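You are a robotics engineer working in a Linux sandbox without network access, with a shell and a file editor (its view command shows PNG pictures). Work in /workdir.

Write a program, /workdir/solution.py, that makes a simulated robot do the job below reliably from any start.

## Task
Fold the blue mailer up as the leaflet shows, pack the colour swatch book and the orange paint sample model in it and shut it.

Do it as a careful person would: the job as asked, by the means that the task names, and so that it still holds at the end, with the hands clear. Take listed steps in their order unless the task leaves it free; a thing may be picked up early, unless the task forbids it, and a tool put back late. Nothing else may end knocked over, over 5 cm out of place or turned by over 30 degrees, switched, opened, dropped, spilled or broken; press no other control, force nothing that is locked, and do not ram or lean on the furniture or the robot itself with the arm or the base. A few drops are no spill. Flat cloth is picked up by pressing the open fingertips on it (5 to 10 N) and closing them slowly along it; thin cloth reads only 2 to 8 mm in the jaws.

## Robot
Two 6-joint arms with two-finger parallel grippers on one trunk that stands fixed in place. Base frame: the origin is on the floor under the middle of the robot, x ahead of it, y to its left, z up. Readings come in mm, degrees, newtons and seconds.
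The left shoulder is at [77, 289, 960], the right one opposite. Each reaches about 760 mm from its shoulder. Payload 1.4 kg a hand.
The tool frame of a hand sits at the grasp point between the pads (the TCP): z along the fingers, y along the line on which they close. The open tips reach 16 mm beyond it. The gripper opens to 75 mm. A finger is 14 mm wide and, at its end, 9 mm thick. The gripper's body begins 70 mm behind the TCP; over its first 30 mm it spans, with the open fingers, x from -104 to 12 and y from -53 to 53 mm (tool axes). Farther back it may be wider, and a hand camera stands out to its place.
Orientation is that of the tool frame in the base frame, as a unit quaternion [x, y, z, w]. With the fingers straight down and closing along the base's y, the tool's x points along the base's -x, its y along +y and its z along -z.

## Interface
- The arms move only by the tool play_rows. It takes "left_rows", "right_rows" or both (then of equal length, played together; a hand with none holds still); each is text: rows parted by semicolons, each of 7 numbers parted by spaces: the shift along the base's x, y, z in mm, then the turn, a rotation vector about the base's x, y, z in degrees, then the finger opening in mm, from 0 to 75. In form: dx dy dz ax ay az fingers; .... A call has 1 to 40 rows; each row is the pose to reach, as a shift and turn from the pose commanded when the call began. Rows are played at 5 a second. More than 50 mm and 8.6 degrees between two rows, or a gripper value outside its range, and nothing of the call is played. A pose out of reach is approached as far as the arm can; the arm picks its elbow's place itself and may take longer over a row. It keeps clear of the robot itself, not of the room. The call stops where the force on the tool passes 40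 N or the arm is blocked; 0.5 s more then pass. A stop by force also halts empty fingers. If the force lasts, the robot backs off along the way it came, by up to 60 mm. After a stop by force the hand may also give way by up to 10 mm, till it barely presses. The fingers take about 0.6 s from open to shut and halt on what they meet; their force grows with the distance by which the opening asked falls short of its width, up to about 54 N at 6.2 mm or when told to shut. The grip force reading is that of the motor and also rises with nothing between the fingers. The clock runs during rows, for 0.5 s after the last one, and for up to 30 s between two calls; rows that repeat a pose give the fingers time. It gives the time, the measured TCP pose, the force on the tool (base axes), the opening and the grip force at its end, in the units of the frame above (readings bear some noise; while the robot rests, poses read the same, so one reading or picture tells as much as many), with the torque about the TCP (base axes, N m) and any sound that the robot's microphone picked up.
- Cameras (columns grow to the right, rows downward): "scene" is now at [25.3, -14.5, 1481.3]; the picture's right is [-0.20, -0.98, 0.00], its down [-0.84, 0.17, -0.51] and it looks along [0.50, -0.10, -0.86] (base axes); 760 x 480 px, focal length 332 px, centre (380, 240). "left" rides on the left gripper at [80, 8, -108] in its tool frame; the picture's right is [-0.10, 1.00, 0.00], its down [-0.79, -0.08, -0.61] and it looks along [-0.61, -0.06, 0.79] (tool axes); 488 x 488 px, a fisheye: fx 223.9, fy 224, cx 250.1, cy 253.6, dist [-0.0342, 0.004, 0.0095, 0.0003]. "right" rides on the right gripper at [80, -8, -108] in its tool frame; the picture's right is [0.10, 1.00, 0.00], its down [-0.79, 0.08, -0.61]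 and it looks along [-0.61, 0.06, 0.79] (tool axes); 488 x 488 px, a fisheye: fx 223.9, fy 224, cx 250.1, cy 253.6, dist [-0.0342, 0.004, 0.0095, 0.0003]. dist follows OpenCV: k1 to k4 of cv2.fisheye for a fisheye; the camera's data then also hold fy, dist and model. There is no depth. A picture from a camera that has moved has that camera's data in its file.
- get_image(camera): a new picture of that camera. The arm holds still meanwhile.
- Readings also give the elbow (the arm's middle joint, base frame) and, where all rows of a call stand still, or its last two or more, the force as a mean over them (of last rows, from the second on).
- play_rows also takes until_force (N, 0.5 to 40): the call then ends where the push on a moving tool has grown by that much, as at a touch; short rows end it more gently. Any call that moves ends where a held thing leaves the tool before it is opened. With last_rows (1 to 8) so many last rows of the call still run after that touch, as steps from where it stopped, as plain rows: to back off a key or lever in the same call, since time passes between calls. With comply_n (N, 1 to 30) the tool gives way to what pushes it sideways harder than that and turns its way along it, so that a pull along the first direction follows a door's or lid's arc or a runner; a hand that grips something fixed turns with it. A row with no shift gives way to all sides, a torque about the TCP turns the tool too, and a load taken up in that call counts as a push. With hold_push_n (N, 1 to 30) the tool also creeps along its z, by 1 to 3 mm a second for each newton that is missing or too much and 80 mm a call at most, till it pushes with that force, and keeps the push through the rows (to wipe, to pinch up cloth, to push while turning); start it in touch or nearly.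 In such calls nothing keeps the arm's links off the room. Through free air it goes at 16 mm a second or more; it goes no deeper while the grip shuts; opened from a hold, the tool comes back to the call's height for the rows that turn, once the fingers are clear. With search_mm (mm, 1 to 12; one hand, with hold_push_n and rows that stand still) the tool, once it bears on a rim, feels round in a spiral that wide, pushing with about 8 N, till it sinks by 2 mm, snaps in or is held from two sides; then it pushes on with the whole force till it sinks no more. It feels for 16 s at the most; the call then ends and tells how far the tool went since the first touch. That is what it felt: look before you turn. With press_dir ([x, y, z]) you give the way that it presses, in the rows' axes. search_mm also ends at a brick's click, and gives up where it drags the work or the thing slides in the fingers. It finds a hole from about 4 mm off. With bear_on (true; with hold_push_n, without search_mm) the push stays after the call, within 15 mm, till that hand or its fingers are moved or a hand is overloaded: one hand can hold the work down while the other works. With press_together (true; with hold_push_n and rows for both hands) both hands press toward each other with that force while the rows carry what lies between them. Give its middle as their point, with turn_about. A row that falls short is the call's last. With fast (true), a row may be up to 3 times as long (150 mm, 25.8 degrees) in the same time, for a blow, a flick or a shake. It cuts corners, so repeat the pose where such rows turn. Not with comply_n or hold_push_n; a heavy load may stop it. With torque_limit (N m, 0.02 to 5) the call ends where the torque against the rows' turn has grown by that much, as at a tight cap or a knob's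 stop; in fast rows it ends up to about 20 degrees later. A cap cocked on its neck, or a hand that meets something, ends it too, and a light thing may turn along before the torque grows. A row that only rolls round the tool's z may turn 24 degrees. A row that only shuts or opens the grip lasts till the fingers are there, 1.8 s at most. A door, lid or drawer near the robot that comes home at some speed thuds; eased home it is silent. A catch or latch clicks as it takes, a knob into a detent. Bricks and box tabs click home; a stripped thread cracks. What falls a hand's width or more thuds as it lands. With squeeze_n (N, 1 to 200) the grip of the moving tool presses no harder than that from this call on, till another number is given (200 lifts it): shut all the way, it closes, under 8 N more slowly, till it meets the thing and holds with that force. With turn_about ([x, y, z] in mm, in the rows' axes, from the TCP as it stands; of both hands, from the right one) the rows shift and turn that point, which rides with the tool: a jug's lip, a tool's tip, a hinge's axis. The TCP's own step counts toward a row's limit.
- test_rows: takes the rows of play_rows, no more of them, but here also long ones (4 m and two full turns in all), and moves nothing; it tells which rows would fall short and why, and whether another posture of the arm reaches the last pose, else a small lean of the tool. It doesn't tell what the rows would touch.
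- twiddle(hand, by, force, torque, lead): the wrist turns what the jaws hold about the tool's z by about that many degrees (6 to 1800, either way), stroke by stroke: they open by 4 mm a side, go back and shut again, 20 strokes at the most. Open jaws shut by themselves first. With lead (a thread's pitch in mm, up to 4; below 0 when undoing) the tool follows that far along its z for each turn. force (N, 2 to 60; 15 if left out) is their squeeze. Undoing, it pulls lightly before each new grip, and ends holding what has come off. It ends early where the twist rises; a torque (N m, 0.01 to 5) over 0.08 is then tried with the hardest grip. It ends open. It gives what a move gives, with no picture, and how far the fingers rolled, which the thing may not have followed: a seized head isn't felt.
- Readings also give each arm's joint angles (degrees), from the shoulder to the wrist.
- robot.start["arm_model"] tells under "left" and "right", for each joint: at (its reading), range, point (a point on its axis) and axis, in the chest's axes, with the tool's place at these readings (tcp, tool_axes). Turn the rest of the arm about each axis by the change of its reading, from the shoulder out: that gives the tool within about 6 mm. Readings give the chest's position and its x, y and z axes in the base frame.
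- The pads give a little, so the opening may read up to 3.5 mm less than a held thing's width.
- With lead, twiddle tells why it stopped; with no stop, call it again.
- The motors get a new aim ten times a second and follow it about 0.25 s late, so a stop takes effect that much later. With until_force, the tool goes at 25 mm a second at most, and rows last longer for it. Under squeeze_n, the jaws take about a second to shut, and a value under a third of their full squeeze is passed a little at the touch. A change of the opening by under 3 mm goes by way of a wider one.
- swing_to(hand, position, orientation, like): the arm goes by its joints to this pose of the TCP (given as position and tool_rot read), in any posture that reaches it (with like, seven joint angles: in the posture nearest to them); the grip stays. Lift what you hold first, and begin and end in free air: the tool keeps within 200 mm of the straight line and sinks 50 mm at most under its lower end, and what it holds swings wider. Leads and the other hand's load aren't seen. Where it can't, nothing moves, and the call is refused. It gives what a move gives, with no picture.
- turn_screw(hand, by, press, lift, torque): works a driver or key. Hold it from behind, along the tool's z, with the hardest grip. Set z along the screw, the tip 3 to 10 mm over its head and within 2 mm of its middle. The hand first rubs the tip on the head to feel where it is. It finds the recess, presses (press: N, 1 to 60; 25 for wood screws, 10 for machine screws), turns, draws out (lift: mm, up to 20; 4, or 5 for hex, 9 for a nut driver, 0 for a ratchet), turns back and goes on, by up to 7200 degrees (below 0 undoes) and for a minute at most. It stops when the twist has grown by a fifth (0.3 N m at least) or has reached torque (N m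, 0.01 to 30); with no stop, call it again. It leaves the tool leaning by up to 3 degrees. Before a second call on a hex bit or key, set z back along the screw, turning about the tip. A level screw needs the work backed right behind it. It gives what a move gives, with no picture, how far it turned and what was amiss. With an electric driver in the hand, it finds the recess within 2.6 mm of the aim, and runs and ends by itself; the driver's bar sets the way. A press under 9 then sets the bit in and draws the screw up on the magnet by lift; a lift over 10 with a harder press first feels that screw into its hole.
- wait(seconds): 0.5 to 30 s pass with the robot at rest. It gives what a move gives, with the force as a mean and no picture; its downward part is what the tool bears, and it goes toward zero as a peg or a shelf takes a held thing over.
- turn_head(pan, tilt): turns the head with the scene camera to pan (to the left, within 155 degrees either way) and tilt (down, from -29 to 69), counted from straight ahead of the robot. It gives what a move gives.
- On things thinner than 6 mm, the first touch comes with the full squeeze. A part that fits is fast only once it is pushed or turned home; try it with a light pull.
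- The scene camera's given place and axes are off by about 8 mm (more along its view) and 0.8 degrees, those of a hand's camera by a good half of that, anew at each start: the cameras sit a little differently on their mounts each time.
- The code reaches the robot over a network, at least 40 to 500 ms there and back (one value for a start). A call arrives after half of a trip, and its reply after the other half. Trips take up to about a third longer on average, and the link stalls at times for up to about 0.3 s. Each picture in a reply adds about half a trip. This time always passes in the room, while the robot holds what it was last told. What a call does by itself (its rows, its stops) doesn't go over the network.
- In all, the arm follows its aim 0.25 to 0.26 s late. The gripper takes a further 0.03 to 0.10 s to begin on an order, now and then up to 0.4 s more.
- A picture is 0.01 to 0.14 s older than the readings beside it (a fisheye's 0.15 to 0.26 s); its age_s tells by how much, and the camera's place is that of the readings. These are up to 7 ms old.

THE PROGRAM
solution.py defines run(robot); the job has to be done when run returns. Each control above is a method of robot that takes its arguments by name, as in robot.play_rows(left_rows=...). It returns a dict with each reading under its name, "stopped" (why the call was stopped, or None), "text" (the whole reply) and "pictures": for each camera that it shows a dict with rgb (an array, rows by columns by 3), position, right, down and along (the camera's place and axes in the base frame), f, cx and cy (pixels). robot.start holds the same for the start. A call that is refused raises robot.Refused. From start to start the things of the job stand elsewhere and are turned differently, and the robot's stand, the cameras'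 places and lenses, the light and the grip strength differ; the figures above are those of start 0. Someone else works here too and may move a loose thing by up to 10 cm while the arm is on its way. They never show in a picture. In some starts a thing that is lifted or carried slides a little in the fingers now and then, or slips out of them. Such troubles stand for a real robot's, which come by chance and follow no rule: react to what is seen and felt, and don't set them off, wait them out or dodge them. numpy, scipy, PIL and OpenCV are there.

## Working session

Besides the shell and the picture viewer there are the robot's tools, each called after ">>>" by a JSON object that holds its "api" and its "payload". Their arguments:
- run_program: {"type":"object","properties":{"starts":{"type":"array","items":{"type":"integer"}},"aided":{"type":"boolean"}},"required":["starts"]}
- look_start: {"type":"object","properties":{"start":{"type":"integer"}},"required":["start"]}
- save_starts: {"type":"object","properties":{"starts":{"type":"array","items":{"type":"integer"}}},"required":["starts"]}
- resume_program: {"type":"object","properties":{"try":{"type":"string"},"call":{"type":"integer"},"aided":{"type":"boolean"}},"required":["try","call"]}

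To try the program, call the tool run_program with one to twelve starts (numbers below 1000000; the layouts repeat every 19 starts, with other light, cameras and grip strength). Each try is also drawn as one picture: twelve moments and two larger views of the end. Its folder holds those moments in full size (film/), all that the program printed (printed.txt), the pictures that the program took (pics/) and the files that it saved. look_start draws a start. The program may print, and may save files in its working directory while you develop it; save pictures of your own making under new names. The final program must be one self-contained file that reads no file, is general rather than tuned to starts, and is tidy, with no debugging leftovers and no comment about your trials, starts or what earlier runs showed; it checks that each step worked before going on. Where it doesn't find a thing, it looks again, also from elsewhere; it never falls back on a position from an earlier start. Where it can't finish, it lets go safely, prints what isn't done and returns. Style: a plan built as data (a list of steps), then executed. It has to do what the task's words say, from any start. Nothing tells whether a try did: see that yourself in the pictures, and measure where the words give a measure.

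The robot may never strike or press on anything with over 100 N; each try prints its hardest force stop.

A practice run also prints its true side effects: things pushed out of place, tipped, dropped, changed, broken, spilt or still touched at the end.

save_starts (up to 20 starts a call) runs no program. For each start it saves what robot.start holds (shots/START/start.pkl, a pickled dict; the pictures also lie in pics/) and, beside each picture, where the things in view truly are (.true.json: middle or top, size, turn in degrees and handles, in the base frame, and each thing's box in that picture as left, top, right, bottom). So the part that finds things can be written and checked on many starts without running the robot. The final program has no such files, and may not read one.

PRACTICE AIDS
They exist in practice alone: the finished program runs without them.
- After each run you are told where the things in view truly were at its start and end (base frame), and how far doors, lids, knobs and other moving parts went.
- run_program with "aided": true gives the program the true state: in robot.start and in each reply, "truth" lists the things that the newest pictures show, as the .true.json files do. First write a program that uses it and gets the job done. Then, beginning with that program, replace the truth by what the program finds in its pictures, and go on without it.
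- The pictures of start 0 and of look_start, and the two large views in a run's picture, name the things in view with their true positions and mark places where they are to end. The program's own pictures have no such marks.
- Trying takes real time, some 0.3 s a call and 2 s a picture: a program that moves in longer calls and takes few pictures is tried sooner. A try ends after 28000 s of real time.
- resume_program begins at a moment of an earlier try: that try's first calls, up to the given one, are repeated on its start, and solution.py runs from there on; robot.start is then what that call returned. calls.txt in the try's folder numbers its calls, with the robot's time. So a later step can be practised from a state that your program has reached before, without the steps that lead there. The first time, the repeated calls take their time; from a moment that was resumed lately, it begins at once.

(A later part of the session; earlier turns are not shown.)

>>> {"api": "run_program", "payload": {"starts": [201,220,172,174,176,178,181,183,189,192,186,199], "aided": true}}

```text
start 201: the program ran to its end; ended at 1032 s after 542 calls; force stops 0; side effects: none; picture: runs/050_start201/film.png
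truly, at the start (base frame, mm): blue mailer middle [512.0, 85.0, 741.0], turned 43.0 degrees; colour swatch book middle [416.0, -222.0, 752.0], turned 142.0 degrees; blue mailer inside top [509.0, 88.0, 743.0], turned 43.0 degrees; orange paint sample model middle [460.0, -160.0, 753.0], turned 147.0 degrees; white sample tray middle [437.0, -192.0, 745.0], turned 144.0 degrees; blue mailer left inner wall middle [375.0, -40.0, 741.0], turned to -0.0 degrees (shut 90.0, open 0.0); blue mailer left wall top middle [399.0, -18.0, 741.0], turned to -0.0 degrees (shut 90.0, open 0.0); blue mailer left front ear middle [487.0, -47.0, 741.0], turned to -0.0 degrees (shut 90.0, open 0.0); blue mailer left outer wall middle [424.0, 5.0, 741.0], turned to -0.0 degrees (shut 90.0, open 0.0); blue mailer tuck flap middle [350.0, 261.0, 741.0], turned to -0.0 degrees (shut 90.0, open 0.0); blue mailer left back ear middle [378.0, 72.0, 741.0], turned to 0.0 degrees (shut 90.0, open 0.0); blue mailer right lid wing middle [475.0, 272.0, 741.0], turned to 0.0 degrees (shut 90.0, open 0.0); blue mailer lid middle [402.0, 205.0, 741.0], turned to -0.0 degrees (shut 90.0, open 0.0); blue mailer front wall middle [567.0, 25.0, 741.0], turned to 0.0 degrees (shut 90.0, open 0.0); blue mailer left lid wing middle [329.0, 138.0, 741.0], turned to 0.0 degrees (shut 90.0, open 0.0); blue mailer right back ear middle [536.0, 217.0, 741.0], turned to 0.0 degrees (shut 90.0, open 0.0)
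truly, at the end (base frame, mm): blue mailer middle [448.0, 144.0, 741.0], turned -36.0 degrees; blue mailer inside top [451.0, 147.0, 743.0], turned -36.0 degrees; blue mailer left wall top middle [380.0, 195.0, 803.0], turned to 82.7 degrees (shut 90.0, open 0.0); blue mailer left outer wall middle [377.0, 197.0, 772.0], turned to 89.6 degrees (shut 90.0, open 0.0); blue mailer left inner wall middle [383.0, 192.0, 774.0], turned to 96.5 degrees (shut 90.0, open 0.0); blue mailer left lid wing middle [387.0, 191.0, 778.0], turned to 89.0 degrees (shut 90.0, open 0.0); blue mailer left front ear middle [361.0, 170.0, 772.0], turned to 89.4 degrees (shut 90.0, open 0.0); white sample tray middle [438.0, -190.0, 745.0], turned 145.0 degrees; blue mailer lid middle [448.0, 144.0, 800.0], turned to 91.4 degrees (shut 90.0, open 0.0); blue mailer back wall middle [478.0, 185.0, 772.0], turned to 91.3 degrees (shut 90.0, open 0.0); blue mailer tuck flap middle [419.0, 105.0, 771.0], turned to 88.1 degrees (shut 90.0, open 0.0); blue mailer front wall middle [417.0, 101.0, 772.0], turned to 86.0 degrees (shut 90.0, open 0.0); blue mailer right wall top middle [517.0, 94.0, 803.0], turned to 81.9 degrees (shut 90.0, open 0.0); blue mailer right lid wing middle [511.0, 99.0, 778.0], turned to 89.3 degrees (shut 90.0, open 0.0); blue mailer right inner wall middle [514.0, 96.0, 774.0], turned to 97.4 degrees (shut 90.0, open 0.0); blue mailer right outer wall middle [520.0, 92.0, 772.0], turned to 89.6 degrees (shut 90.0, open 0.0)
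truly, parts that move: blue mailer left inner wall turns from 90 (shut) to 0 (open) degrees: -0 at the start, -0 to 109.3 on the way, 96.5 at the end; blue mailer left wall top turns from 90 (shut) to 0 (open) degrees: -0 at the start, -0 to 99 on the way, 82.7 at the end; blue mailer left front ear turns from 90 (shut) to 0 (open) degrees: -0 at the start, -27.2 to 146 on the way, 89.4 at the end; blue mailer left outer wall turns from 90 (shut) to 0 (open) degrees: -0 at the start, -0 to 90.4 on the way, 89.6 at the end; blue mailer tuck flap turns from 90 (shut) to 0 (open) degrees: -0 at the start, -2.6 to 121.8 on the way, 88.1 at the end; blue mailer left back ear turns from 90 (shut) to 0 (open) degrees: 0 at the start, -1.1 to 146 on the way, 89.5 at the end; blue mailer right lid wing turns from 90 (shut) to 0 (open) degrees: 0 at the start, -0.5 to 151.3 on the way, 89.3 at the end; blue mailer lid turns from 90 (shut) to 0 (open) degrees: -0 at the start, -1.3 to 91.4 on the way, 91.4 at the end

start 220: the program ran to its end; ended at 737 s after 317 calls; force stops 0; side effects: none; picture: runs/050_start220/film.png
truly, at the start (base frame, mm): blue mailer middle [512.0, 85.0, 741.0], turned 43.0 degrees; colour swatch book middle [416.0, -222.0, 752.0], turned 142.0 degrees; blue mailer inside top [509.0, 88.0, 743.0], turned 43.0 degrees; orange paint sample model middle [460.0, -160.0, 753.0], turned 147.0 degrees; blue mailer left lid wing middle [329.0, 138.0, 741.0], turned to 0.0 degrees (shut 90.0, open 0.0); blue mailer left back ear middle [378.0, 72.0, 741.0], turned to 0.0 degrees (shut 90.0, open 0.0); blue mailer lid middle [402.0, 205.0, 741.0], turned to -0.0 degrees (shut 90.0, open 0.0); blue mailer tuck flap middle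 [350.0, 261.0, 741.0], turned to -0.0 degrees (shut 90.0, open 0.0); blue mailer back wall middle [456.0, 146.0, 741.0], turned to -0.0 degrees (shut 90.0, open 0.0); blue mailer left outer wall middle [424.0, 5.0, 741.0], turned to -0.0 degrees (shut 90.0, open 0.0); blue mailer left wall top middle [399.0, -18.0, 741.0], turned to -0.0 degrees (shut 90.0, open 0.0); blue mailer left inner wall middle [375.0, -40.0, 741.0], turned to -0.0 degrees (shut 90.0, open 0.0); blue mailer right lid wing middle [475.0, 272.0, 741.0], turned to 0.0 degrees (shut 90.0, open 0.0); blue mailer right back ear middle [536.0, 217.0, 741.0], turned to 0.0 degrees (shut 90.0, open 0.0); blue mailer left front ear middle [487.0, -47.0, 741.0], turned to -0.0 degrees (shut 90.0, open 0.0); blue mailer front wall middle [567.0, 25.0, 741.0], turned to 0.0 degrees (shut 90.0, open 0.0)
truly, at the end (base frame, mm): blue mailer middle [412.0, 149.0, 741.0], turned -79.0 degrees; colour swatch book middle [416.0, -222.0, 752.0], turned 142.0 degrees; blue mailer inside top [416.0, 150.0, 743.0], turned -79.0 degrees; orange paint sample model middle [460.0, -160.0, 753.0], turned 147.0 degrees; blue mailer left inner wall middle [382.0, 308.0, 806.0], turned to 0.7 degrees (shut 90.0, open 0.0); blue mailer left wall top middle [387.0, 284.0, 784.0], turned to 0.6 degrees (shut 90.0, open 0.0); blue mailer left front ear middle [366.0, 229.0, 772.0], turned to 84.0 degrees (shut 90.0, open 0.0); blue mailer left outer wall middle [392.0, 259.0, 762.0], turned to 41.2 degrees (shut 90.0, open 0.0); blue mailer left lid wing middle [472.0, 261.0, 849.0], turned to 0.1 degrees (shut 90.0, open 0.0); blue mailer front wall middle [360.0, 139.0, 772.0], turned to 86.4 degrees (shut 90.0, open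 0.0); white sample tray middle [437.0, -192.0, 745.0], turned 144.0 degrees; blue mailer tuck flap middle [508.0, 167.0, 923.0], turned to -0.3 degrees (shut 90.0, open 0.0); blue mailer lid middle [490.0, 164.0, 849.0], turned to 0.8 degrees (shut 90.0, open 0.0); blue mailer back wall middle [471.0, 160.0, 771.0], turned to 75.3 degrees (shut 90.0, open 0.0); blue mailer right front ear middle [377.0, 33.0, 770.0], turned to -7.2 degrees (shut 90.0, open 0.0); blue mailer right lid wing middle [509.0, 66.0, 849.0], turned to -0.0 degrees (shut 90.0, open 0.0)
truly, parts that move: blue mailer left lid wing turns from 90 (shut) to 0 (open) degrees: 0 at the start, 0 to 0.1 on the way, 0.1 at the end; blue mailer left back ear turns from 90 (shut) to 0 (open) degrees: 0 at the start, -1.2 to 147.3 on the way, 87.2 at the end; blue mailer lid turns from 90 (shut) to 0 (open) degrees: -0 at the start, -0.1 to 12.8 on the way, 0.8 at the end; blue mailer tuck flap turns from 90 (shut) to 0 (open) degrees: -0 at the start, -1.1 to -0 on the way, -0.3 at the end; blue mailer back wall turns from 90 (shut) to 0 (open) degrees: -0 at the start, -0.2 to 140.1 on the way, 75.3 at the end; blue mailer left outer wall turns from 90 (shut) to 0 (open) degrees: -0 at the start, -0 to 90.4 on the way, 41.2 at the end; blue mailer left wall top turns from 90 (shut) to 0 (open) degrees: -0 at the start, -0 to 13.7 on the way, 0.6 at the end; blue mailer left inner wall turns from 90 (shut) to 0 (open) degrees: -0 at the start, -0 to 12.2 on the way, 0.7 at the end

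start 172: the program ran to its end; ended at 1048 s after 606 calls; force stops 1, the hardest at 40 N; side effects: none; picture: runs/050_start172/film.png
truly, at the start (base frame, mm): blue mailer middle [414.0, 288.0, 741.0], turned 150.0 degrees; colour swatch book middle [315.0, -129.0, 752.0], turned 47.0 degrees; blue mailer inside top [412.0, 285.0, 743.0], turned 150.0 degrees; orange paint sample model middle [373.0, -179.0, 753.0], turned 52.0 degrees; blue mailer tuck flap middle [295.0, 81.0, 741.0], turned to -0.0 degrees (shut 90.0, open 0.0); blue mailer back wall middle [373.0, 217.0, 741.0], turned to -0.0 degrees (shut 90.0, open 0.0); blue mailer right back ear middle [281.0, 272.0, 741.0], turned to 0.0 degrees (shut 90.0, open 0.0); white sample tray middle [343.0, -153.0, 745.0], turned 49.0 degrees; blue mailer right lid wing middle [247.0, 197.0, 741.0], turned to 0.0 degrees (shut 90.0, open 0.0); blue mailer lid middle [333.0, 147.0, 741.0], turned to -0.0 degrees (shut 90.0, open 0.0); blue mailer right outer wall middle [311.0, 348.0, 741.0], turned to -0.0 degrees (shut 90.0, open 0.0); blue mailer left lid wing middle [420.0, 98.0, 741.0], turned to 0.0 degrees (shut 90.0, open 0.0); blue mailer right wall top middle [282.0, 364.0, 741.0], turned to -0.0 degrees (shut 90.0, open 0.0); blue mailer left back ear middle [467.0, 165.0, 741.0], turned to 0.0 degrees (shut 90.0, open 0.0); blue mailer right inner wall middle [253.0, 381.0, 741.0], turned to -0.0 degrees (shut 90.0, open 0.0); blue mailer front wall middle [455.0, 359.0, 741.0], turned to 0.0 degrees (shut 90.0, open 0.0)
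truly, at the end (base frame, mm): blue mailer middle [455.0, 60.0, 741.0], turned -144.0 degrees; orange paint sample model middle [462.0, 72.0, 768.0], turned 38.0 degrees; white sample tray middle [339.0, -149.0, 745.0], turned 49.0 degrees; blue mailer front wall middle [423.0, 104.0, 772.0], turned to 85.8 degrees (shut 90.0, open 0.0); blue mailer tuck flap middle [426.0, 100.0, 771.0], turned to 87.7 degrees (shut 90.0, open 0.0); blue mailer left wall top middle [524.0, 110.0, 803.0], turned to 84.6 degrees (shut 90.0, open 0.0); blue mailer lid middle [455.0, 60.0, 800.0], turned to 91.7 degrees (shut 90.0, open 0.0); blue mailer left lid wing middle [518.0, 104.0, 778.0], turned to 90.3 degrees (shut 90.0, open 0.0); blue mailer left inner wall middle [521.0, 108.0, 773.0], turned to 94.7 degrees (shut 90.0, open 0.0); blue mailer left outer wall middle [527.0, 112.0, 772.0], turned to 89.6 degrees (shut 90.0, open 0.0); blue mailer right wall top middle [386.0, 10.0, 803.0], turned to 85.7 degrees (shut 90.0, open 0.0); blue mailer right lid wing middle [393.0, 13.0, 778.0], turned to 89.0 degrees (shut 90.0, open 0.0); blue mailer right inner wall middle [389.0, 12.0, 773.0], turned to 93.6 degrees (shut 90.0, open 0.0); blue mailer right outer wall middle [383.0, 8.0, 772.0], turned to 89.5 degrees (shut 90.0, open 0.0)
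truly, parts that move: blue mailer tuck flap turns from 90 (shut) to 0 (open) degrees: -0 at the start, -0.2 to 119.4 on the way, 87.7 at the end; blue mailer back wall turns from 90 (shut) to 0 (open) degrees: -0 at the start, -0 to 140.4 on the way, 91 at the end; blue mailer right back ear turns from 90 (shut) to 0 (open) degrees: 0 at the start, -8.6 to 152.3 on the way, 89.4 at the end; blue mailer right lid wing turns from 90 (shut) to 0 (open) degrees: 0 at the start, -0.2 to 150.4 on the way, 89 at the end; blue mailer lid turns from 90 (shut) to 0 (open) degrees: -0 at the start, -0.7 to 91.7 on the way, 91.7 at the end; blue mailer right outer wall turns from 90 (shut) to 0 (open) degrees: -0 at the start, -0 to 90.4 on the way, 89.5 at the end; blue mailer left lid wing turns from 90 (shut) to 0 (open) degrees: 0 at the start, 0 to 153.6 on the way, 90.3 at the end; blue mailer right wall top turns from 90 (shut) to 0 (open) degrees: -0 at the start, -0.2 to 98.4 on the way, 85.7 at the end

start 174: the program ran to its end; ended at 962 s after 524 calls; force stops 0; side effects: none; picture: runs/050_start174/film.png
truly, at the start (base frame, mm): blue mailer middle [411.0, 312.0, 741.0], turned -73.0 degrees; colour swatch book middle [502.0, -52.0, 752.0], turned -116.0 degrees; blue mailer inside top [415.0, 313.0, 743.0], turned -73.0 degrees; orange paint sample model middle [433.0, -22.0, 753.0], turned -111.0 degrees; blue mailer front wall middle [333.0, 287.0, 741.0], turned to 0.0 degrees (shut 90.0, open 0.0); blue mailer left front ear middle [302.0, 390.0, 741.0], turned to -0.0 degrees (shut 90.0, open 0.0); blue mailer right front ear middle [366.0, 185.0, 741.0], turned to -0.0 degrees (shut 90.0, open 0.0); blue mailer left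 outer wall middle [376.0, 425.0, 741.0], turned to -0.0 degrees (shut 90.0, open 0.0); blue mailer right outer wall middle [446.0, 198.0, 741.0], turned to -0.0 degrees (shut 90.0, open 0.0); blue mailer back wall middle [489.0, 336.0, 741.0], turned to -0.0 degrees (shut 90.0, open 0.0); blue mailer left wall top middle [366.0, 458.0, 741.0], turned to -0.0 degrees (shut 90.0, open 0.0); blue mailer right wall top middle [456.0, 166.0, 741.0], turned to -0.0 degrees (shut 90.0, open 0.0); blue mailer left back ear middle [456.0, 438.0, 741.0], turned to 0.0 degrees (shut 90.0, open 0.0); blue mailer left inner wall middle [356.0, 489.0, 741.0], turned to -0.0 degrees (shut 90.0, open 0.0); blue mailer right back ear middle [520.0, 233.0, 741.0], turned to 0.0 degrees (shut 90.0, open 0.0); blue mailer right inner wall middle [466.0, 134.0, 741.0], turned to -0.0 degrees (shut 90.0, open 0.0)
truly, at the end (base frame, mm): blue mailer left wall top middle [355.0, 237.0, 803.0], turned to 85.5 degrees (shut 90.0, open 0.0); blue mailer left outer wall middle [352.0, 239.0, 772.0], turned to 89.6 degrees (shut 90.0, open 0.0); blue mailer left lid wing middle [363.0, 235.0, 778.0], turned to 89.5 degrees (shut 90.0, open 0.0); blue mailer left inner wall middle [359.0, 236.0, 773.0], turned to 93.8 degrees (shut 90.0, open 0.0); blue mailer left front ear middle [342.0, 208.0, 773.0], turned to 89.4 degrees (shut 90.0, open 0.0); blue mailer lid middle [433.0, 201.0, 800.0], turned to 91.4 degrees (shut 90.0, open 0.0); blue mailer back wall middle [454.0, 247.0, 772.0], turned to 91.3 degrees (shut 90.0, open 0.0); blue mailer tuck flap middle [412.0, 157.0, 771.0], turned to 88.0 degrees (shut 90.0, open 0.0); blue mailer front wall middle [409.0, 152.0, 772.0], turned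 to 84.4 degrees (shut 90.0, open 0.0); blue mailer right wall top middle [510.0, 165.0, 803.0], turned to 82.4 degrees (shut 90.0, open 0.0); blue mailer right inner wall middle [506.0, 166.0, 774.0], turned to 96.9 degrees (shut 90.0, open 0.0); blue mailer right outer wall middle [513.0, 163.0, 772.0], turned to 89.6 degrees (shut 90.0, open 0.0); blue mailer right front ear middle [496.0, 136.0, 773.0], turned to 89.4 degrees (shut 90.0, open 0.0)
truly, parts that move: blue mailer front wall turns from 90 (shut) to 0 (open) degrees: 0 at the start, 0 to 146.9 on the way, 84.4 at the end; blue mailer left front ear turns from 90 (shut) to 0 (open) degrees: -0 at the start, -24.1 to 145.3 on the way, 89.4 at the end; blue mailer right front ear turns from 90 (shut) to 0 (open) degrees: -0 at the start, -24.1 to 138.6 on the way, 89.4 at the end; blue mailer left outer wall turns from 90 (shut) to 0 (open) degrees: -0 at the start, -0 to 90.4 on the way, 89.6 at the end; blue mailer right outer wall turns from 90 (shut) to 0 (open) degrees: -0 at the start, -0 to 90.4 on the way, 89.6 at the end; blue mailer back wall turns from 90 (shut) to 0 (open) degrees: -0 at the start, -0.1 to 139.8 on the way, 91.3 at the end; blue mailer left wall top turns from 90 (shut) to 0 (open) degrees: -0 at the start, -0 to 98.1 on the way, 85.5 at the end; blue mailer right wall top turns from 90 (shut) to 0 (open) degrees: -0 at the start, -0.1 to 98.2 on the way, 82.4 at the end

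start 176: the program ran to its end; ended at 895 s after 515 calls; force stops 0; side effects: sample tray was pushed out of place; picture: runs/050_start176/film.png
truly, at the start (base frame, mm): blue mailer middle [428.0, 197.0, 741.0], turned -106.0 degrees; colour swatch book middle [508.0, -290.0, 752.0], turned -148.0 degrees; blue mailer inside top [432.0, 196.0, 743.0], turned -106.0 degrees; orange paint sample model middle [466.0, -227.0, 753.0], turned -143.0 degrees; blue mailer left front ear middle [380.0, 322.0, 741.0], turned to -0.0 degrees (shut 90.0, open 0.0); blue mailer left inner wall middle [480.0, 375.0, 741.0], turned to -0.0 degrees (shut 90.0, open 0.0); blue mailer left wall top middle [470.0, 344.0, 741.0], turned to -0.0 degrees (shut 90.0, open 0.0); white sample tray middle [488.0, -260.0, 745.0], turned -146.0 degrees; blue mailer left outer wall middle [461.0, 311.0, 741.0], turned to -0.0 degrees (shut 90.0, open 0.0); blue mailer front wall middle [350.0, 219.0, 741.0], turned to 0.0 degrees (shut 90.0, open 0.0); blue mailer left back ear middle [535.0, 278.0, 741.0], turned to 0.0 degrees (shut 90.0, open 0.0); blue mailer right front ear middle [321.0, 116.0, 741.0], turned to -0.0 degrees (shut 90.0, open 0.0)
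truly, at the end (base frame, mm): blue mailer middle [400.0, -43.0, 741.0], turned -145.0 degrees; colour swatch book middle [538.0, -328.0, 748.0], turned -146.0 degrees; blue mailer inside top [403.0, -47.0, 743.0], turned -145.0 degrees; orange paint sample model middle [308.0, 92.0, 763.0], turned -144.0 degrees; blue mailer right lid wing middle [350.0, -145.0, 852.0], turned to -0.5 degrees (shut 90.0, open 0.0); blue mailer right wall top middle [330.0, -92.0, 803.0], turned to 81.3 degrees (shut 90.0, open 0.0); blue mailer tuck flap middle [432.0, -90.0, 929.0], turned to 0.5 degrees (shut 90.0, open 0.0); blue mailer right outer wall middle [327.0, -94.0, 772.0], turned to 89.6 degrees (shut 90.0, open 0.0); blue mailer right inner wall middle [333.0, -90.0, 774.0], turned to 98.0 degrees (shut 90.0, open 0.0); blue mailer lid middle [432.0, -89.0, 852.0], turned to 1.0 degrees (shut 90.0, open 0.0); blue mailer back wall middle [430.0, -87.0, 772.0], turned to 87.7 degrees (shut 90.0, open 0.0); white sample tray middle [318.0, 28.0, 783.0], turned -145.0 degrees; blue mailer front wall middle [370.0, 0.0, 772.0], turned to 88.0 degrees (shut 90.0, open 0.0); blue mailer left lid wing middle [513.0, -32.0, 852.0], turned to -0.0 degrees (shut 90.0, open 0.0); blue mailer left front ear middle [453.0, 30.0, 771.0], turned to 89.4 degrees (shut 90.0, open 0.0)
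truly, parts that move: blue mailer left front ear turns from 90 (shut) to 0 (open) degrees: -0 at the start, -24.8 to 147.4 on the way, 89.4 at the end; blue mailer left inner wall turns from 90 (shut) to 0 (open) degrees: -0 at the start, -0 to 97.3 on the way, 95.7 at the end; blue mailer left wall top turns from 90 (shut) to 0 (open) degrees: -0 at the start, -0 to 97.8 on the way, 83.6 at the end; blue mailer left outer wall turns from 90 (shut) to 0 (open) degrees: -0 at the start, -0 to 90.4 on the way, 89.5 at the end; blue mailer front wall turns from 90 (shut) to 0 (open) degrees: 0 at the start, 0 to 147.1 on the way, 88 at the end; blue mailer left back ear turns from 90 (shut) to 0 (open) degrees: 0 at the start, -1.2 to 143.5 on the way, 89.4 at the end; blue mailer right front ear turns from 90 (shut) to 0 (open) degrees: -0 at the start, -24.8 to 138.9 on the way, 89.4 at the end; blue mailer back wall turns from 90 (shut) to 0 (open) degrees: -0 at the start, -0.2 to 139.9 on the way, 87.7 at the end

start 178: the program ran to its end; ended at 906 s after 510 calls; force stops 0; side effects: none; picture: runs/050_start178/film.png
truly, at the start (base frame, mm): blue mailer middle [377.0, 293.0, 741.0], turned -120.0 degrees; colour swatch book middle [551.0, -155.0, 752.0], turned -147.0 degrees; blue mailer inside top [380.0, 291.0, 743.0], turned -120.0 degrees; orange paint sample model middle [508.0, -93.0, 753.0], turned -142.0 degrees; blue mailer right front ear middle [253.0, 240.0, 741.0], turned to -0.0 degrees (shut 90.0, open 0.0); blue mailer front wall middle [306.0, 334.0, 741.0], turned to 0.0 degrees (shut 90.0, open 0.0); blue mailer right outer wall middle [317.0, 190.0, 741.0], turned to -0.0 degrees (shut 90.0, open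 0.0); blue mailer right wall top middle [300.0, 161.0, 741.0], turned to -0.0 degrees (shut 90.0, open 0.0); blue mailer right inner wall middle [284.0, 132.0, 741.0], turned to -0.0 degrees (shut 90.0, open 0.0); blue mailer right back ear middle [393.0, 160.0, 741.0], turned to 0.0 degrees (shut 90.0, open 0.0); blue mailer back wall middle [448.0, 252.0, 741.0], turned to -0.0 degrees (shut 90.0, open 0.0); blue mailer left front ear middle [361.0, 427.0, 741.0], turned to -0.0 degrees (shut 90.0, open 0.0); blue mailer left outer wall middle [436.0, 396.0, 741.0], turned to -0.0 degrees (shut 90.0, open 0.0); blue mailer left wall top middle [453.0, 426.0, 741.0], turned to -0.0 degrees (shut 90.0, open 0.0); blue mailer left back ear middle [500.0, 346.0, 741.0], turned to 0.0 degrees (shut 90.0, open 0.0); blue mailer right lid wing middle [468.0, 126.0, 741.0], turned to 0.0 degrees (shut 90.0, open 0.0)
truly, at the end (base frame, mm): blue mailer middle [452.0, 131.0, 741.0], turned -39.0 degrees; blue mailer inside top [454.0, 134.0, 743.0], turned -39.0 degrees; blue mailer left wall top middle [386.0, 185.0, 803.0], turned to 89.2 degrees (shut 90.0, open 0.0); blue mailer left outer wall middle [383.0, 187.0, 772.0], turned to 89.5 degrees (shut 90.0, open 0.0); blue mailer left lid wing middle [393.0, 181.0, 778.0], turned to 89.1 degrees (shut 90.0, open 0.0); blue mailer left front ear middle [366.0, 161.0, 772.0], turned to 89.4 degrees (shut 90.0, open 0.0); blue mailer lid middle [452.0, 131.0, 800.0], turned to 91.4 degrees (shut 90.0, open 0.0); blue mailer back wall middle [484.0, 171.0, 772.0], turned to 91.3 degrees (shut 90.0, open 0.0); blue mailer tuck flap middle [421.0, 93.0, 771.0], turned to 88.1 degrees (shut 90.0, open 0.0); blue mailer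 front wall middle [418.0, 90.0, 772.0], turned to 85.8 degrees (shut 90.0, open 0.0); white sample tray middle [528.0, -122.0, 745.0], turned -146.0 degrees; blue mailer right wall top middle [518.0, 77.0, 803.0], turned to 87.0 degrees (shut 90.0, open 0.0); blue mailer right lid wing middle [512.0, 84.0, 778.0], turned to 90.4 degrees (shut 90.0, open 0.0); blue mailer right inner wall middle [515.0, 80.0, 773.0], turned to 92.3 degrees (shut 90.0, open 0.0)
truly, parts that move: blue mailer right front ear turns from 90 (shut) to 0 (open) degrees: -0 at the start, -25.3 to 142.9 on the way, 89.4 at the end; blue mailer front wall turns from 90 (shut) to 0 (open) degrees: 0 at the start, 0 to 147.3 on the way, 85.8 at the end; blue mailer right outer wall turns from 90 (shut) to 0 (open) degrees: -0 at the start, -0 to 90.4 on the way, 89.5 at the end; blue mailer right wall top turns from 90 (shut) to 0 (open) degrees: -0 at the start, -0 to 98.6 on the way, 87 at the end; blue mailer right inner wall turns from 90 (shut) to 0 (open) degrees: -0 at the start, -0 to 111.9 on the way, 92.3 at the end; blue mailer right back ear turns from 90 (shut) to 0 (open) degrees: 0 at the start, -7 to 145.1 on the way, 89.4 at the end; blue mailer back wall turns from 90 (shut) to 0 (open) degrees: -0 at the start, -1.3 to 139.6 on the way, 91.3 at the end; blue mailer left front ear turns from 90 (shut) to 0 (open) degrees: -0 at the start, -25.3 to 145.3 on the way, 89.4 at the end

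start 181: the program ran to its end; ended at 915 s after 494 calls; force stops 0; side effects: none; picture: runs/050_start181/film.png
truly, at the start (base frame, mm): blue mailer middle [439.0, 159.0, 741.0], turned -115.0 degrees; colour swatch book middle [530.0, -186.0, 752.0], turned -82.0 degrees; blue mailer inside top [443.0, 157.0, 743.0], turned -115.0 degrees; orange paint sample model middle [455.0, -199.0, 753.0], turned -77.0 degrees; blue mailer right front ear middle [321.0, 95.0, 741.0], turned to -0.0 degrees (shut 90.0, open 0.0); blue mailer front wall middle [365.0, 193.0, 741.0], turned to 0.0 degrees (shut 90.0, open 0.0); blue mailer right outer wall middle [389.0, 51.0, 741.0], turned to -0.0 degrees (shut 90.0, open 0.0); blue mailer right wall top middle [375.0, 20.0, 741.0], turned to -0.0 degrees (shut 90.0, open 0.0); blue mailer right inner wall middle [361.0, -10.0, 741.0], turned to -0.0 degrees (shut 90.0, open 0.0); blue mailer right back ear middle [467.0, 27.0, 741.0], turned to 0.0 degrees (shut 90.0, open 0.0); blue mailer left front ear middle [411.0, 290.0, 741.0], turned to -0.0 degrees (shut 90.0, open 0.0); blue mailer back wall middle [514.0, 124.0, 741.0], turned to -0.0 degrees (shut 90.0, open 0.0); blue mailer left outer wall middle [489.0, 267.0, 741.0], turned to -0.0 degrees (shut 90.0, open 0.0); blue mailer right lid wing middle [545.0, 0.0, 741.0], turned to 0.0 degrees (shut 90.0, open 0.0); blue mailer left wall top middle [503.0, 297.0, 741.0], turned to -0.0 degrees (shut 90.0, open 0.0); blue mailer left back ear middle [557.0, 222.0, 741.0], turned to 0.0 degrees (shut 90.0, open 0.0)
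truly, at the end (base frame, mm): blue mailer middle [436.0, 37.0, 741.0], turned -146.0 degrees; orange paint sample model middle [431.0, 39.0, 768.0], turned 29.0 degrees; white sample tray middle [495.0, -191.0, 745.0], turned -80.0 degrees; blue mailer front wall middle [405.0, 81.0, 772.0], turned to 86.1 degrees (shut 90.0, open 0.0); blue mailer tuck flap middle [408.0, 77.0, 771.0], turned to 87.9 degrees (shut 90.0, open 0.0); blue mailer left wall top middle [506.0, 85.0, 802.0], turned to 93.8 degrees (shut 90.0, open 0.0); blue mailer lid middle [436.0, 37.0, 800.0], turned to 91.6 degrees (shut 90.0, open 0.0); blue mailer left lid wing middle [500.0, 80.0, 778.0], turned to 89.0 degrees (shut 90.0, open 0.0); blue mailer left inner wall middle [503.0, 83.0, 772.0], turned to 85.5 degrees (shut 90.0, open 0.0); blue mailer left outer wall middle [509.0, 87.0, 772.0], turned to 89.6 degrees (shut 90.0, open 0.0); blue mailer right wall top middle [365.0, -11.0, 803.0], turned to 80.5 degrees (shut 90.0, open 0.0); blue mailer right outer wall middle [363.0, -13.0, 772.0], turned to 89.6 degrees (shut 90.0, open 0.0); blue mailer right inner wall middle [368.0, -9.0, 774.0], turned to 98.7 degrees (shut 90.0, open 0.0); blue mailer right lid wing middle [373.0, -8.0, 778.0], turned to 89.0 degrees (shut 90.0, open 0.0)
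truly, parts that move: blue mailer right front ear turns from 90 (shut) to 0 (open) degrees: -0 at the start, -23.5 to 143.4 on the way, 89.4 at the end; blue mailer front wall turns from 90 (shut) to 0 (open) degrees: 0 at the start, 0 to 146.7 on the way, 86.1 at the end; blue mailer right outer wall turns from 90 (shut) to 0 (open) degrees: -0 at the start, -0 to 90.5 on the way, 89.6 at the end; blue mailer right wall top turns from 90 (shut) to 0 (open) degrees: -0 at the start, -0 to 98.1 on the way, 80.5 at the end; blue mailer right inner wall turns from 90 (shut) to 0 (open) degrees: -0 at the start, -0 to 111.3 on the way, 98.7 at the end; blue mailer right back ear turns from 90 (shut) to 0 (open) degrees: 0 at the start, -7.3 to 153.4 on the way, 89.5 at the end; blue mailer left front ear turns from 90 (shut) to 0 (open) degrees: -0 at the start, -23.5 to 144.4 on the way, 89.4 at the end; blue mailer back wall turns from 90 (shut) to 0 (open) degrees: -0 at the start, -0.1 to 139.8 on the way, 91.1 at the end

start 183: the program ran to its end; ended at 1156 s after 532 calls; force stops 0; side effects: none; picture: runs/050_start183/film.png
truly, at the start (base frame, mm): blue mailer middle [490.0, 245.0, 741.0], turned -73.0 degrees; colour swatch book middle [487.0, -173.0, 752.0], turned 144.0 degrees; blue mailer inside top [494.0, 246.0, 743.0], turned -73.0 degrees; orange paint sample model middle [529.0, -110.0, 753.0], turned 149.0 degrees; blue mailer front wall middle [412.0, 221.0, 741.0], turned to 0.0 degrees (shut 90.0, open 0.0); blue mailer right front ear middle [444.0, 118.0, 741.0], turned to -0.0 degrees (shut 90.0, open 0.0); blue mailer left front ear middle [382.0, 324.0, 741.0], turned to -0.0 degrees (shut 90.0, open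 0.0); blue mailer right outer wall middle [524.0, 131.0, 741.0], turned to -0.0 degrees (shut 90.0, open 0.0); blue mailer left outer wall middle [455.0, 358.0, 741.0], turned to -0.0 degrees (shut 90.0, open 0.0); blue mailer right wall top middle [534.0, 98.0, 741.0], turned to -0.0 degrees (shut 90.0, open 0.0); blue mailer left wall top middle [445.0, 391.0, 741.0], turned to -0.0 degrees (shut 90.0, open 0.0); blue mailer back wall middle [569.0, 268.0, 741.0], turned to -0.0 degrees (shut 90.0, open 0.0); blue mailer right inner wall middle [544.0, 67.0, 741.0], turned to -0.0 degrees (shut 90.0, open 0.0); blue mailer left inner wall middle [436.0, 422.0, 741.0], turned to -0.0 degrees (shut 90.0, open 0.0); blue mailer right back ear middle [598.0, 165.0, 741.0], turned to 0.0 degrees (shut 90.0, open 0.0); blue mailer left back ear middle [536.0, 371.0, 741.0], turned to 0.0 degrees (shut 90.0, open 0.0)
truly, at the end (base frame, mm): blue mailer middle [480.0, 93.0, 741.0], turned -47.0 degrees; blue mailer inside top [483.0, 96.0, 743.0], turned -47.0 degrees; blue mailer left wall top middle [422.0, 156.0, 803.0], turned to 81.1 degrees (shut 90.0, open 0.0); blue mailer left outer wall middle [420.0, 158.0, 772.0], turned to 89.6 degrees (shut 90.0, open 0.0); blue mailer left inner wall middle [425.0, 153.0, 774.0], turned to 98.1 degrees (shut 90.0, open 0.0); blue mailer left lid wing middle [428.0, 151.0, 778.0], turned to 89.0 degrees (shut 90.0, open 0.0); blue mailer left front ear middle [399.0, 134.0, 773.0], turned to 89.4 degrees (shut 90.0, open 0.0); white sample tray middle [507.0, -145.0, 745.0], turned 146.0 degrees; blue mailer lid middle [481.0, 94.0, 800.0], turned to 91.4 degrees (shut 90.0, open 0.0); blue mailer back wall middle [517.0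, 128.0, 772.0], turned to 91.3 degrees (shut 90.0, open 0.0); blue mailer tuck flap middle [445.0, 60.0, 771.0], turned to 88.0 degrees (shut 90.0, open 0.0); blue mailer front wall middle [440.0, 56.0, 772.0], turned to 84.0 degrees (shut 90.0, open 0.0)
truly, parts that move: blue mailer front wall turns from 90 (shut) to 0 (open) degrees: 0 at the start, 0 to 145.9 on the way, 84 at the end; blue mailer right front ear turns from 90 (shut) to 0 (open) degrees: -0 at the start, -21.6 to 139.2 on the way, 89.4 at the end; blue mailer left front ear turns from 90 (shut) to 0 (open) degrees: -0 at the start, -21.6 to 141 on the way, 89.4 at the end; blue mailer right outer wall turns from 90 (shut) to 0 (open) degrees: -0 at the start, -0 to 90.6 on the way, 89.5 at the end; blue mailer left outer wall turns from 90 (shut) to 0 (open) degrees: -0 at the start, -0 to 90.4 on the way, 89.6 at the end; blue mailer right wall top turns from 90 (shut) to 0 (open) degrees: -0 at the start, -0 to 96.9 on the way, 82.9 at the end; blue mailer left wall top turns from 90 (shut) to 0 (open) degrees: -0 at the start, -0 to 92.9 on the way, 81.1 at the end; blue mailer back wall turns from 90 (shut) to 0 (open) degrees: -0 at the start, -0.1 to 139.7 on the way, 91.3 at the end

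start 189: the program ran to its end; ended at 1149 s after 533 calls; force stops 0; side effects: none; picture: runs/050_start189/film.png
truly, at the start (base frame, mm): blue mailer middle [461.0, 132.0, 741.0], turned -63.0 degrees; colour swatch book middle [522.0, -256.0, 752.0], turned -155.0 degrees; blue mailer inside top [465.0, 134.0, 743.0], turned -63.0 degrees; orange paint sample model middle [487.0, -188.0, 753.0], turned -150.0 degrees; blue mailer left front ear middle [340.0, 191.0, 741.0], turned to -0.0 degrees (shut 90.0, open 0.0); blue mailer left outer wall middle [406.0, 238.0, 741.0], turned to -0.0 degrees (shut 90.0, open 0.0); blue mailer front wall middle [388.0, 95.0, 741.0], turned to 0.0 degrees (shut 90.0, open 0.0); blue mailer left wall top middle [391.0, 268.0, 741.0], turned to -0.0 degrees (shut 90.0, open 0.0); blue mailer left inner wall middle [376.0, 297.0, 741.0], turned to -0.0 degrees (shut 90.0, open 0.0); blue mailer left back ear middle [483.0, 264.0, 741.0], turned to 0.0 degrees (shut 90.0, open 0.0); blue mailer back wall middle [534.0, 170.0, 741.0], turned to -0.0 degrees (shut 90.0, open 0.0); blue mailer right front ear middle [439.0, 0.0, 741.0], turned to -0.0 degrees (shut 90.0, open 0.0); blue mailer right outer wall middle [516.0, 26.0, 741.0], turned to -0.0 degrees (shut 90.0, open 0.0); blue mailer left lid wing middle [560.0, 295.0, 741.0], turned to 0.0 degrees (shut 90.0, open 0.0); blue mailer right back ear middle [582.0, 73.0, 741.0], turned to 0.0 degrees (shut 90.0, open 0.0); blue mailer right wall top middle [531.0, -4.0, 741.0], turned to -0.0 degrees (shut 90.0, open 0.0)
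truly, at the end (base frame, mm): blue mailer inside top [470.0, 50.0, 743.0], turned -58.0 degrees; blue mailer left wall top middle [422.0, 121.0, 803.0], turned to 82.7 degrees (shut 90.0, open 0.0); blue mailer left outer wall middle [421.0, 124.0, 772.0], turned to 89.6 degrees (shut 90.0, open 0.0); blue mailer left inner wall middle [424.0, 118.0, 774.0], turned to 96.6 degrees (shut 90.0, open 0.0); blue mailer left lid wing middle [427.0, 115.0, 778.0], turned to 89.2 degrees (shut 90.0, open 0.0); blue mailer left front ear middle [395.0, 104.0, 772.0], turned to 89.4 degrees (shut 90.0, open 0.0); white sample tray middle [502.0, -216.0, 745.0], turned -154.0 degrees; blue mailer lid middle [467.0, 48.0, 800.0], turned to 91.4 degrees (shut 90.0, open 0.0); blue mailer back wall middle [510.0, 75.0, 772.0], turned to 91.3 degrees (shut 90.0, open 0.0); blue mailer tuck flap middle [425.0, 23.0, 771.0], turned to 88.1 degrees (shut 90.0, open 0.0); blue mailer front wall middle [421.0, 20.0, 772.0], turned to 84.8 degrees (shut 90.0, open 0.0)
truly, parts that move: blue mailer left front ear turns from 90 (shut) to 0 (open) degrees: -0 at the start, -22.5 to 142.8 on the way, 89.4 at the end; blue mailer left outer wall turns from 90 (shut) to 0 (open) degrees: -0 at the start, -0.4 to 90.7 on the way, 89.6 at the end; blue mailer front wall turns from 90 (shut) to 0 (open) degrees: 0 at the start, -0.1 to 146.3 on the way, 84.8 at the end; blue mailer left wall top turns from 90 (shut) to 0 (open) degrees: -0 at the start, -0.1 to 99 on the way, 82.7 at the end; blue mailer left inner wall turns from 90 (shut) to 0 (open) degrees: -0 at the start, -0.1 to 104.3 on the way, 96.6 at the end; blue mailer left back ear turns from 90 (shut) to 0 (open) degrees: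 0 at the start, -1.1 to 143.5 on the way, 89.4 at the end; blue mailer back wall turns from 90 (shut) to 0 (open) degrees: -0 at the start, -0.1 to 140.1 on the way, 91.3 at the end; blue mailer right front ear turns from 90 (shut) to 0 (open) degrees: -0 at the start, -22.5 to 142.6 on the way, 89.4 at the end

start 192: the program ran to its end; ended at 1182 s after 552 calls; force stops 0; side effects: none; picture: runs/050_start192/film.png
truly, at the start (base frame, mm): blue mailer middle [333.0, 200.0, 741.0], turned -67.0 degrees; colour swatch book middle [461.0, -184.0, 752.0], turned -60.0 degrees; blue mailer inside top [337.0, 202.0, 743.0], turned -67.0 degrees; orange paint sample model middle [396.0, -224.0, 753.0], turned -55.0 degrees; blue mailer back wall middle [409.0, 233.0, 741.0], turned to -0.0 degrees (shut 90.0, open 0.0); blue mailer right outer wall middle [379.0, 91.0, 741.0], turned to -0.0 degrees (shut 90.0, open 0.0); blue mailer front wall middle [258.0, 168.0, 741.0], turned to 0.0 degrees (shut 90.0, open 0.0); blue mailer right back ear middle [449.0, 133.0, 741.0], turned to 0.0 degrees (shut 90.0, open 0.0); blue mailer right front ear middle [301.0, 70.0, 741.0], turned to -0.0 degrees (shut 90.0, open 0.0); blue mailer right wall top middle [393.0, 60.0, 741.0], turned to -0.0 degrees (shut 90.0, open 0.0); blue mailer left outer wall middle [286.0, 310.0, 741.0], turned to -0.0 degrees (shut 90.0, open 0.0); blue mailer left back ear middle [365.0, 331.0, 741.0], turned to 0.0 degrees (shut 90.0, open 0.0); blue mailer lid middle [482.0, 264.0, 741.0], turned to -0.0 degrees (shut 90.0, open 0.0); blue mailer left front ear middle [217.0, 268.0, 741.0], turned to -0.0 degrees (shut 90.0, open 0.0); blue mailer right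 inner wall middle [406.0, 29.0, 741.0], turned to -0.0 degrees (shut 90.0, open 0.0); blue mailer right lid wing middle [521.0, 173.0, 741.0], turned to 0.0 degrees (shut 90.0, open 0.0)
truly, at the end (base frame, mm): blue mailer middle [459.0, 26.0, 741.0], turned -127.0 degrees; orange paint sample model middle [453.0, 30.0, 768.0], turned 50.0 degrees; white sample tray middle [433.0, -200.0, 745.0], turned -59.0 degrees; blue mailer right wall top middle [408.0, -42.0, 803.0], turned to 80.7 degrees (shut 90.0, open 0.0); blue mailer right outer wall middle [406.0, -45.0, 772.0], turned to 89.6 degrees (shut 90.0, open 0.0); blue mailer front wall middle [416.0, 58.0, 772.0], turned to 85.8 degrees (shut 90.0, open 0.0); blue mailer right inner wall middle [411.0, -39.0, 774.0], turned to 98.5 degrees (shut 90.0, open 0.0); blue mailer left wall top middle [510.0, 95.0, 802.0], turned to 91.9 degrees (shut 90.0, open 0.0); blue mailer right lid wing middle [414.0, -37.0, 778.0], turned to 89.4 degrees (shut 90.0, open 0.0); blue mailer tuck flap middle [420.0, 56.0, 771.0], turned to 87.8 degrees (shut 90.0, open 0.0); blue mailer left inner wall middle [508.0, 92.0, 773.0], turned to 87.4 degrees (shut 90.0, open 0.0); blue mailer left lid wing middle [507.0, 87.0, 778.0], turned to 90.8 degrees (shut 90.0, open 0.0); blue mailer lid middle [460.0, 26.0, 800.0], turned to 91.6 degrees (shut 90.0, open 0.0)
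truly, parts that move: blue mailer back wall turns from 90 (shut) to 0 (open) degrees: -0 at the start, -0.1 to 139.6 on the way, 91 at the end; blue mailer right outer wall turns from 90 (shut) to 0 (open) degrees: -0 at the start, -0 to 90.4 on the way, 89.6 at the end; blue mailer front wall turns from 90 (shut) to 0 (open) degrees: 0 at the start, 0 to 147.5 on the way, 85.8 at the end; blue mailer right back ear turns from 90 (shut) to 0 (open) degrees: 0 at the start, -6.9 to 152.2 on the way, 89.4 at the end; blue mailer right front ear turns from 90 (shut) to 0 (open) degrees: -0 at the start, -26 to 140.4 on the way, 89.4 at the end; blue mailer right wall top turns from 90 (shut) to 0 (open) degrees: -0 at the start, -0.1 to 98.2 on the way, 80.7 at the end; blue mailer left outer wall turns from 90 (shut) to 0 (open) degrees: -0 at the start, -0.1 to 90.4 on the way, 89.5 at the end; blue mailer left back ear turns from 90 (shut) to 0 (open) degrees: 0 at the start, -1.2 to 145.9 on the way, 89.4 at the end

start 186: the program ran to its end; ended at 1071 s after 544 calls; force stops 0; side effects: none; picture: runs/050_start186/film.png
truly, at the start (base frame, mm): blue mailer middle [366.0, 271.0, 741.0], turned -47.0 degrees; colour swatch book middle [269.0, -11.0, 752.0], turned 104.0 degrees; blue mailer inside top [369.0, 274.0, 743.0], turned -47.0 degrees; orange paint sample model middle [342.0, 11.0, 753.0], turned 109.0 degrees; blue mailer left back ear middle [352.0, 404.0, 741.0], turned to 0.0 degrees (shut 90.0, open 0.0); blue mailer left outer wall middle [285.0, 358.0, 741.0], turned to -0.0 degrees (shut 90.0, open 0.0); blue mailer left wall top middle [262.0, 383.0, 741.0], turned to -0.0 degrees (shut 90.0, open 0.0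); blue mailer left lid wing middle [418.0, 454.0, 741.0], turned to 0.0 degrees (shut 90.0, open 0.0); blue mailer left inner wall middle [240.0, 407.0, 741.0], turned to -0.0 degrees (shut 90.0, open 0.0); blue mailer back wall middle [426.0, 327.0, 741.0], turned to -0.0 degrees (shut 90.0, open 0.0); blue mailer lid middle [485.0, 381.0, 741.0], turned to -0.0 degrees (shut 90.0, open 0.0); blue mailer left front ear middle [234.0, 295.0, 741.0], turned to -0.0 degrees (shut 90.0, open 0.0); blue mailer front wall middle [306.0, 215.0, 741.0], turned to 0.0 degrees (shut 90.0, open 0.0); blue mailer tuck flap middle [542.0, 433.0, 741.0], turned to -0.0 degrees (shut 90.0, open 0.0); blue mailer right back ear middle [498.0, 246.0, 741.0], turned to 0.0 degrees (shut 90.0, open 0.0); blue mailer right lid wing middle [553.0, 308.0, 741.0], turned to 0.0 degrees (shut 90.0, open 0.0)
truly, at the end (base frame, mm): blue mailer left wall top middle [373.0, 302.0, 803.0], turned to 85.4 degrees (shut 90.0, open 0.0); blue mailer left outer wall middle [370.0, 303.0, 772.0], turned to 89.6 degrees (shut 90.0, open 0.0); blue mailer left lid wing middle [381.0, 301.0, 778.0], turned to 90.7 degrees (shut 90.0, open 0.0); blue mailer left inner wall middle [376.0, 301.0, 773.0], turned to 93.9 degrees (shut 90.0, open 0.0); blue mailer left front ear middle [362.0, 272.0, 773.0], turned to 89.4 degrees (shut 90.0, open 0.0); blue mailer lid middle [453.0, 275.0, 800.0], turned to 91.4 degrees (shut 90.0, open 0.0); blue mailer back wall middle [470.0, 323.0, 772.0], turned to 91.3 degrees (shut 90.0, open 0.0); blue mailer tuck flap middle [438.0, 228.0, 771.0], turned to 88.0 degrees (shut 90.0, open 0.0); blue mailer front wall middle [436.0, 223.0, 772.0], turned to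 83.8 degrees (shut 90.0, open 0.0); blue mailer right wall top middle [534.0, 248.0, 802.0], turned to 90.8 degrees (shut 90.0, open 0.0); blue mailer right inner wall middle [530.0, 249.0, 773.0], turned to 88.5 degrees (shut 90.0, open 0.0); blue mailer right outer wall middle [537.0, 246.0, 772.0], turned to 89.5 degrees (shut 90.0, open 0.0); blue mailer right front ear middle [524.0, 217.0, 773.0], turned to 89.4 degrees (shut 90.0, open 0.0); white sample tray middle [324.0, 7.0, 745.0], turned 108.0 degrees
truly, parts that move: blue mailer left back ear turns from 90 (shut) to 0 (open) degrees: 0 at the start, -1.1 to 142.3 on the way, 89.4 at the end; blue mailer left outer wall turns from 90 (shut) to 0 (open) degrees: -0 at the start, -0 to 90.4 on the way, 89.6 at the end; blue mailer left wall top turns from 90 (shut) to 0 (open) degrees: -0 at the start, -0 to 98.5 on the way, 85.4 at the end; blue mailer left lid wing turns from 90 (shut) to 0 (open) degrees: 0 at the start, -0.2 to 155.4 on the way, 90.7 at the end; blue mailer left inner wall turns from 90 (shut) to 0 (open) degrees: -0 at the start, -0 to 111.4 on the way, 93.9 at the end; blue mailer back wall turns from 90 (shut) to 0 (open) degrees: -0 at the start, -0.1 to 138.4 on the way, 91.3 at the end; blue mailer lid turns from 90 (shut) to 0 (open) degrees: -0 at the start, -1.6 to 91.4 on the way, 91.4 at the end; blue mailer left front ear turns from 90 (shut) to 0 (open) degrees: -0 at the start, -26.6 to 144.9 on the way, 89.4 at the end

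start 199: the program ran to its end; ended at 608 s after 327 calls; force stops 0; side effects: none; picture: runs/050_start199/film.png
truly, at the start (base frame, mm): blue mailer middle [462.0, 254.0, 741.0], turned -53.0 degrees; colour swatch book middle [508.0, -80.0, 752.0], turned 168.0 degrees; blue mailer inside top [465.0, 257.0, 743.0], turned -53.0 degrees; orange paint sample model middle [521.0, -5.0, 753.0], turned 173.0 degrees; blue mailer left front ear middle [333.0, 292.0, 741.0], turned to -0.0 degrees (shut 90.0, open 0.0); blue mailer front wall middle [397.0, 205.0, 741.0], turned to 0.0 degrees (shut 90.0, open 0.0); blue mailer left outer wall middle [390.0, 349.0, 741.0], turned to -0.0 degrees (shut 90.0, open 0.0); blue mailer left wall top middle [370.0, 376.0, 741.0], turned to -0.0 degrees (shut 90.0, open 0.0); blue mailer left inner wall middle [350.0, 403.0, 741.0], turned to -0.0 degrees (shut 90.0, open 0.0); blue mailer right front ear middle [462.0, 120.0, 741.0], turned to -0.0 degrees (shut 90.0, open 0.0); blue mailer left back ear middle [461.0, 389.0, 741.0], turned to 0.0 degrees (shut 90.0, open 0.0); blue mailer back wall middle [527.0, 304.0, 741.0], turned to -0.0 degrees (shut 90.0, open 0.0); blue mailer right outer wall middle [534.0, 159.0, 741.0], turned to -0.0 degrees (shut 90.0, open 0.0); blue mailer right wall top middle [554.0, 132.0, 741.0], turned to -0.0 degrees (shut 90.0, open 0.0); blue mailer right back ear middle [591.0, 217.0, 741.0], turned to 0.0 degrees (shut 90.0, open 0.0); blue mailer left lid wing middle [532.0, 431.0, 741.0], turned to 0.0 degrees (shut 90.0, open 0.0)
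truly, at the end (base frame, mm): blue mailer middle [344.0, 133.0, 741.0], turned -104.0 degrees; colour swatch book middle [508.0, -80.0, 752.0], turned 168.0 degrees; orange paint sample model middle [521.0, -5.0, 753.0], turned 173.0 degrees; blue mailer left wall top middle [375.0, 261.0, 788.0], turned to 40.1 degrees (shut 90.0, open 0.0); blue mailer left inner wall middle [369.0, 234.0, 803.0], turned to 72.6 degrees (shut 90.0, open 0.0); blue mailer left front ear middle [331.0, 226.0, 774.0], turned to 85.4 degrees (shut 90.0, open 0.0); blue mailer left outer wall middle [370.0, 240.0, 763.0], turned to 45.1 degrees (shut 90.0, open 0.0); blue mailer left lid wing middle [433.0, 213.0, 851.0], turned to -0.9 degrees (shut 90.0, open 0.0); blue mailer front wall middle [288.0, 147.0, 771.0], turned to 79.0 degrees (shut 90.0, open 0.0); blue mailer tuck flap middle [418.0, 115.0, 927.0], turned to 0.2 degrees (shut 90.0, open 0.0); blue mailer lid middle [409.0, 117.0, 851.0], turned to 1.3 degrees (shut 90.0, open 0.0); blue mailer back wall middle [398.0, 120.0, 772.0], turned to 81.5 degrees (shut 90.0, open 0.0); blue mailer right front ear middle [260.0, 43.0, 769.0], turned to -8.0 degrees (shut 90.0, open 0.0); blue mailer right inner wall middle [300.0, -47.0, 742.0], turned to -0.0 degrees (shut 90.0, open 0.0); blue mailer right lid wing middle [385.0, 21.0, 851.0], turned to 0.3 degrees (shut 90.0, open 0.0); blue mailer right wall top middle [307.0, -15.0, 742.0], turned to -0.0 degrees (shut 90.0, open 0.0)
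truly, parts that move: blue mailer left front ear turns from 90 (shut) to 0 (open) degrees: -0 at the start, -21.1 to 146 on the way, 85.4 at the end; blue mailer front wall turns from 90 (shut) to 0 (open) degrees: 0 at the start, 0 to 145.8 on the way, 79 at the end; blue mailer left outer wall turns from 90 (shut) to 0 (open) degrees: -0 at the start, -0 to 91.7 on the way, 45.1 at the end; blue mailer left wall top turns from 90 (shut) to 0 (open) degrees: -0 at the start, -0 to 73.7 on the way, 40.1 at the end; blue mailer left inner wall turns from 90 (shut) to 0 (open) degrees: -0 at the start, -0 to 122.8 on the way, 72.6 at the end; blue mailer right front ear turns from 90 (shut) to 0 (open) degrees: -0 at the start, -21.1 to -0 on the way, -8 at the end; blue mailer left back ear turns from 90 (shut) to 0 (open) degrees: 0 at the start, -1.1 to 144.3 on the way, 85 at the end; blue mailer back wall turns from 90 (shut) to 0 (open) degrees: -0 at the start, -0.4 to 139.9 on the way, 81.5 at the end
```

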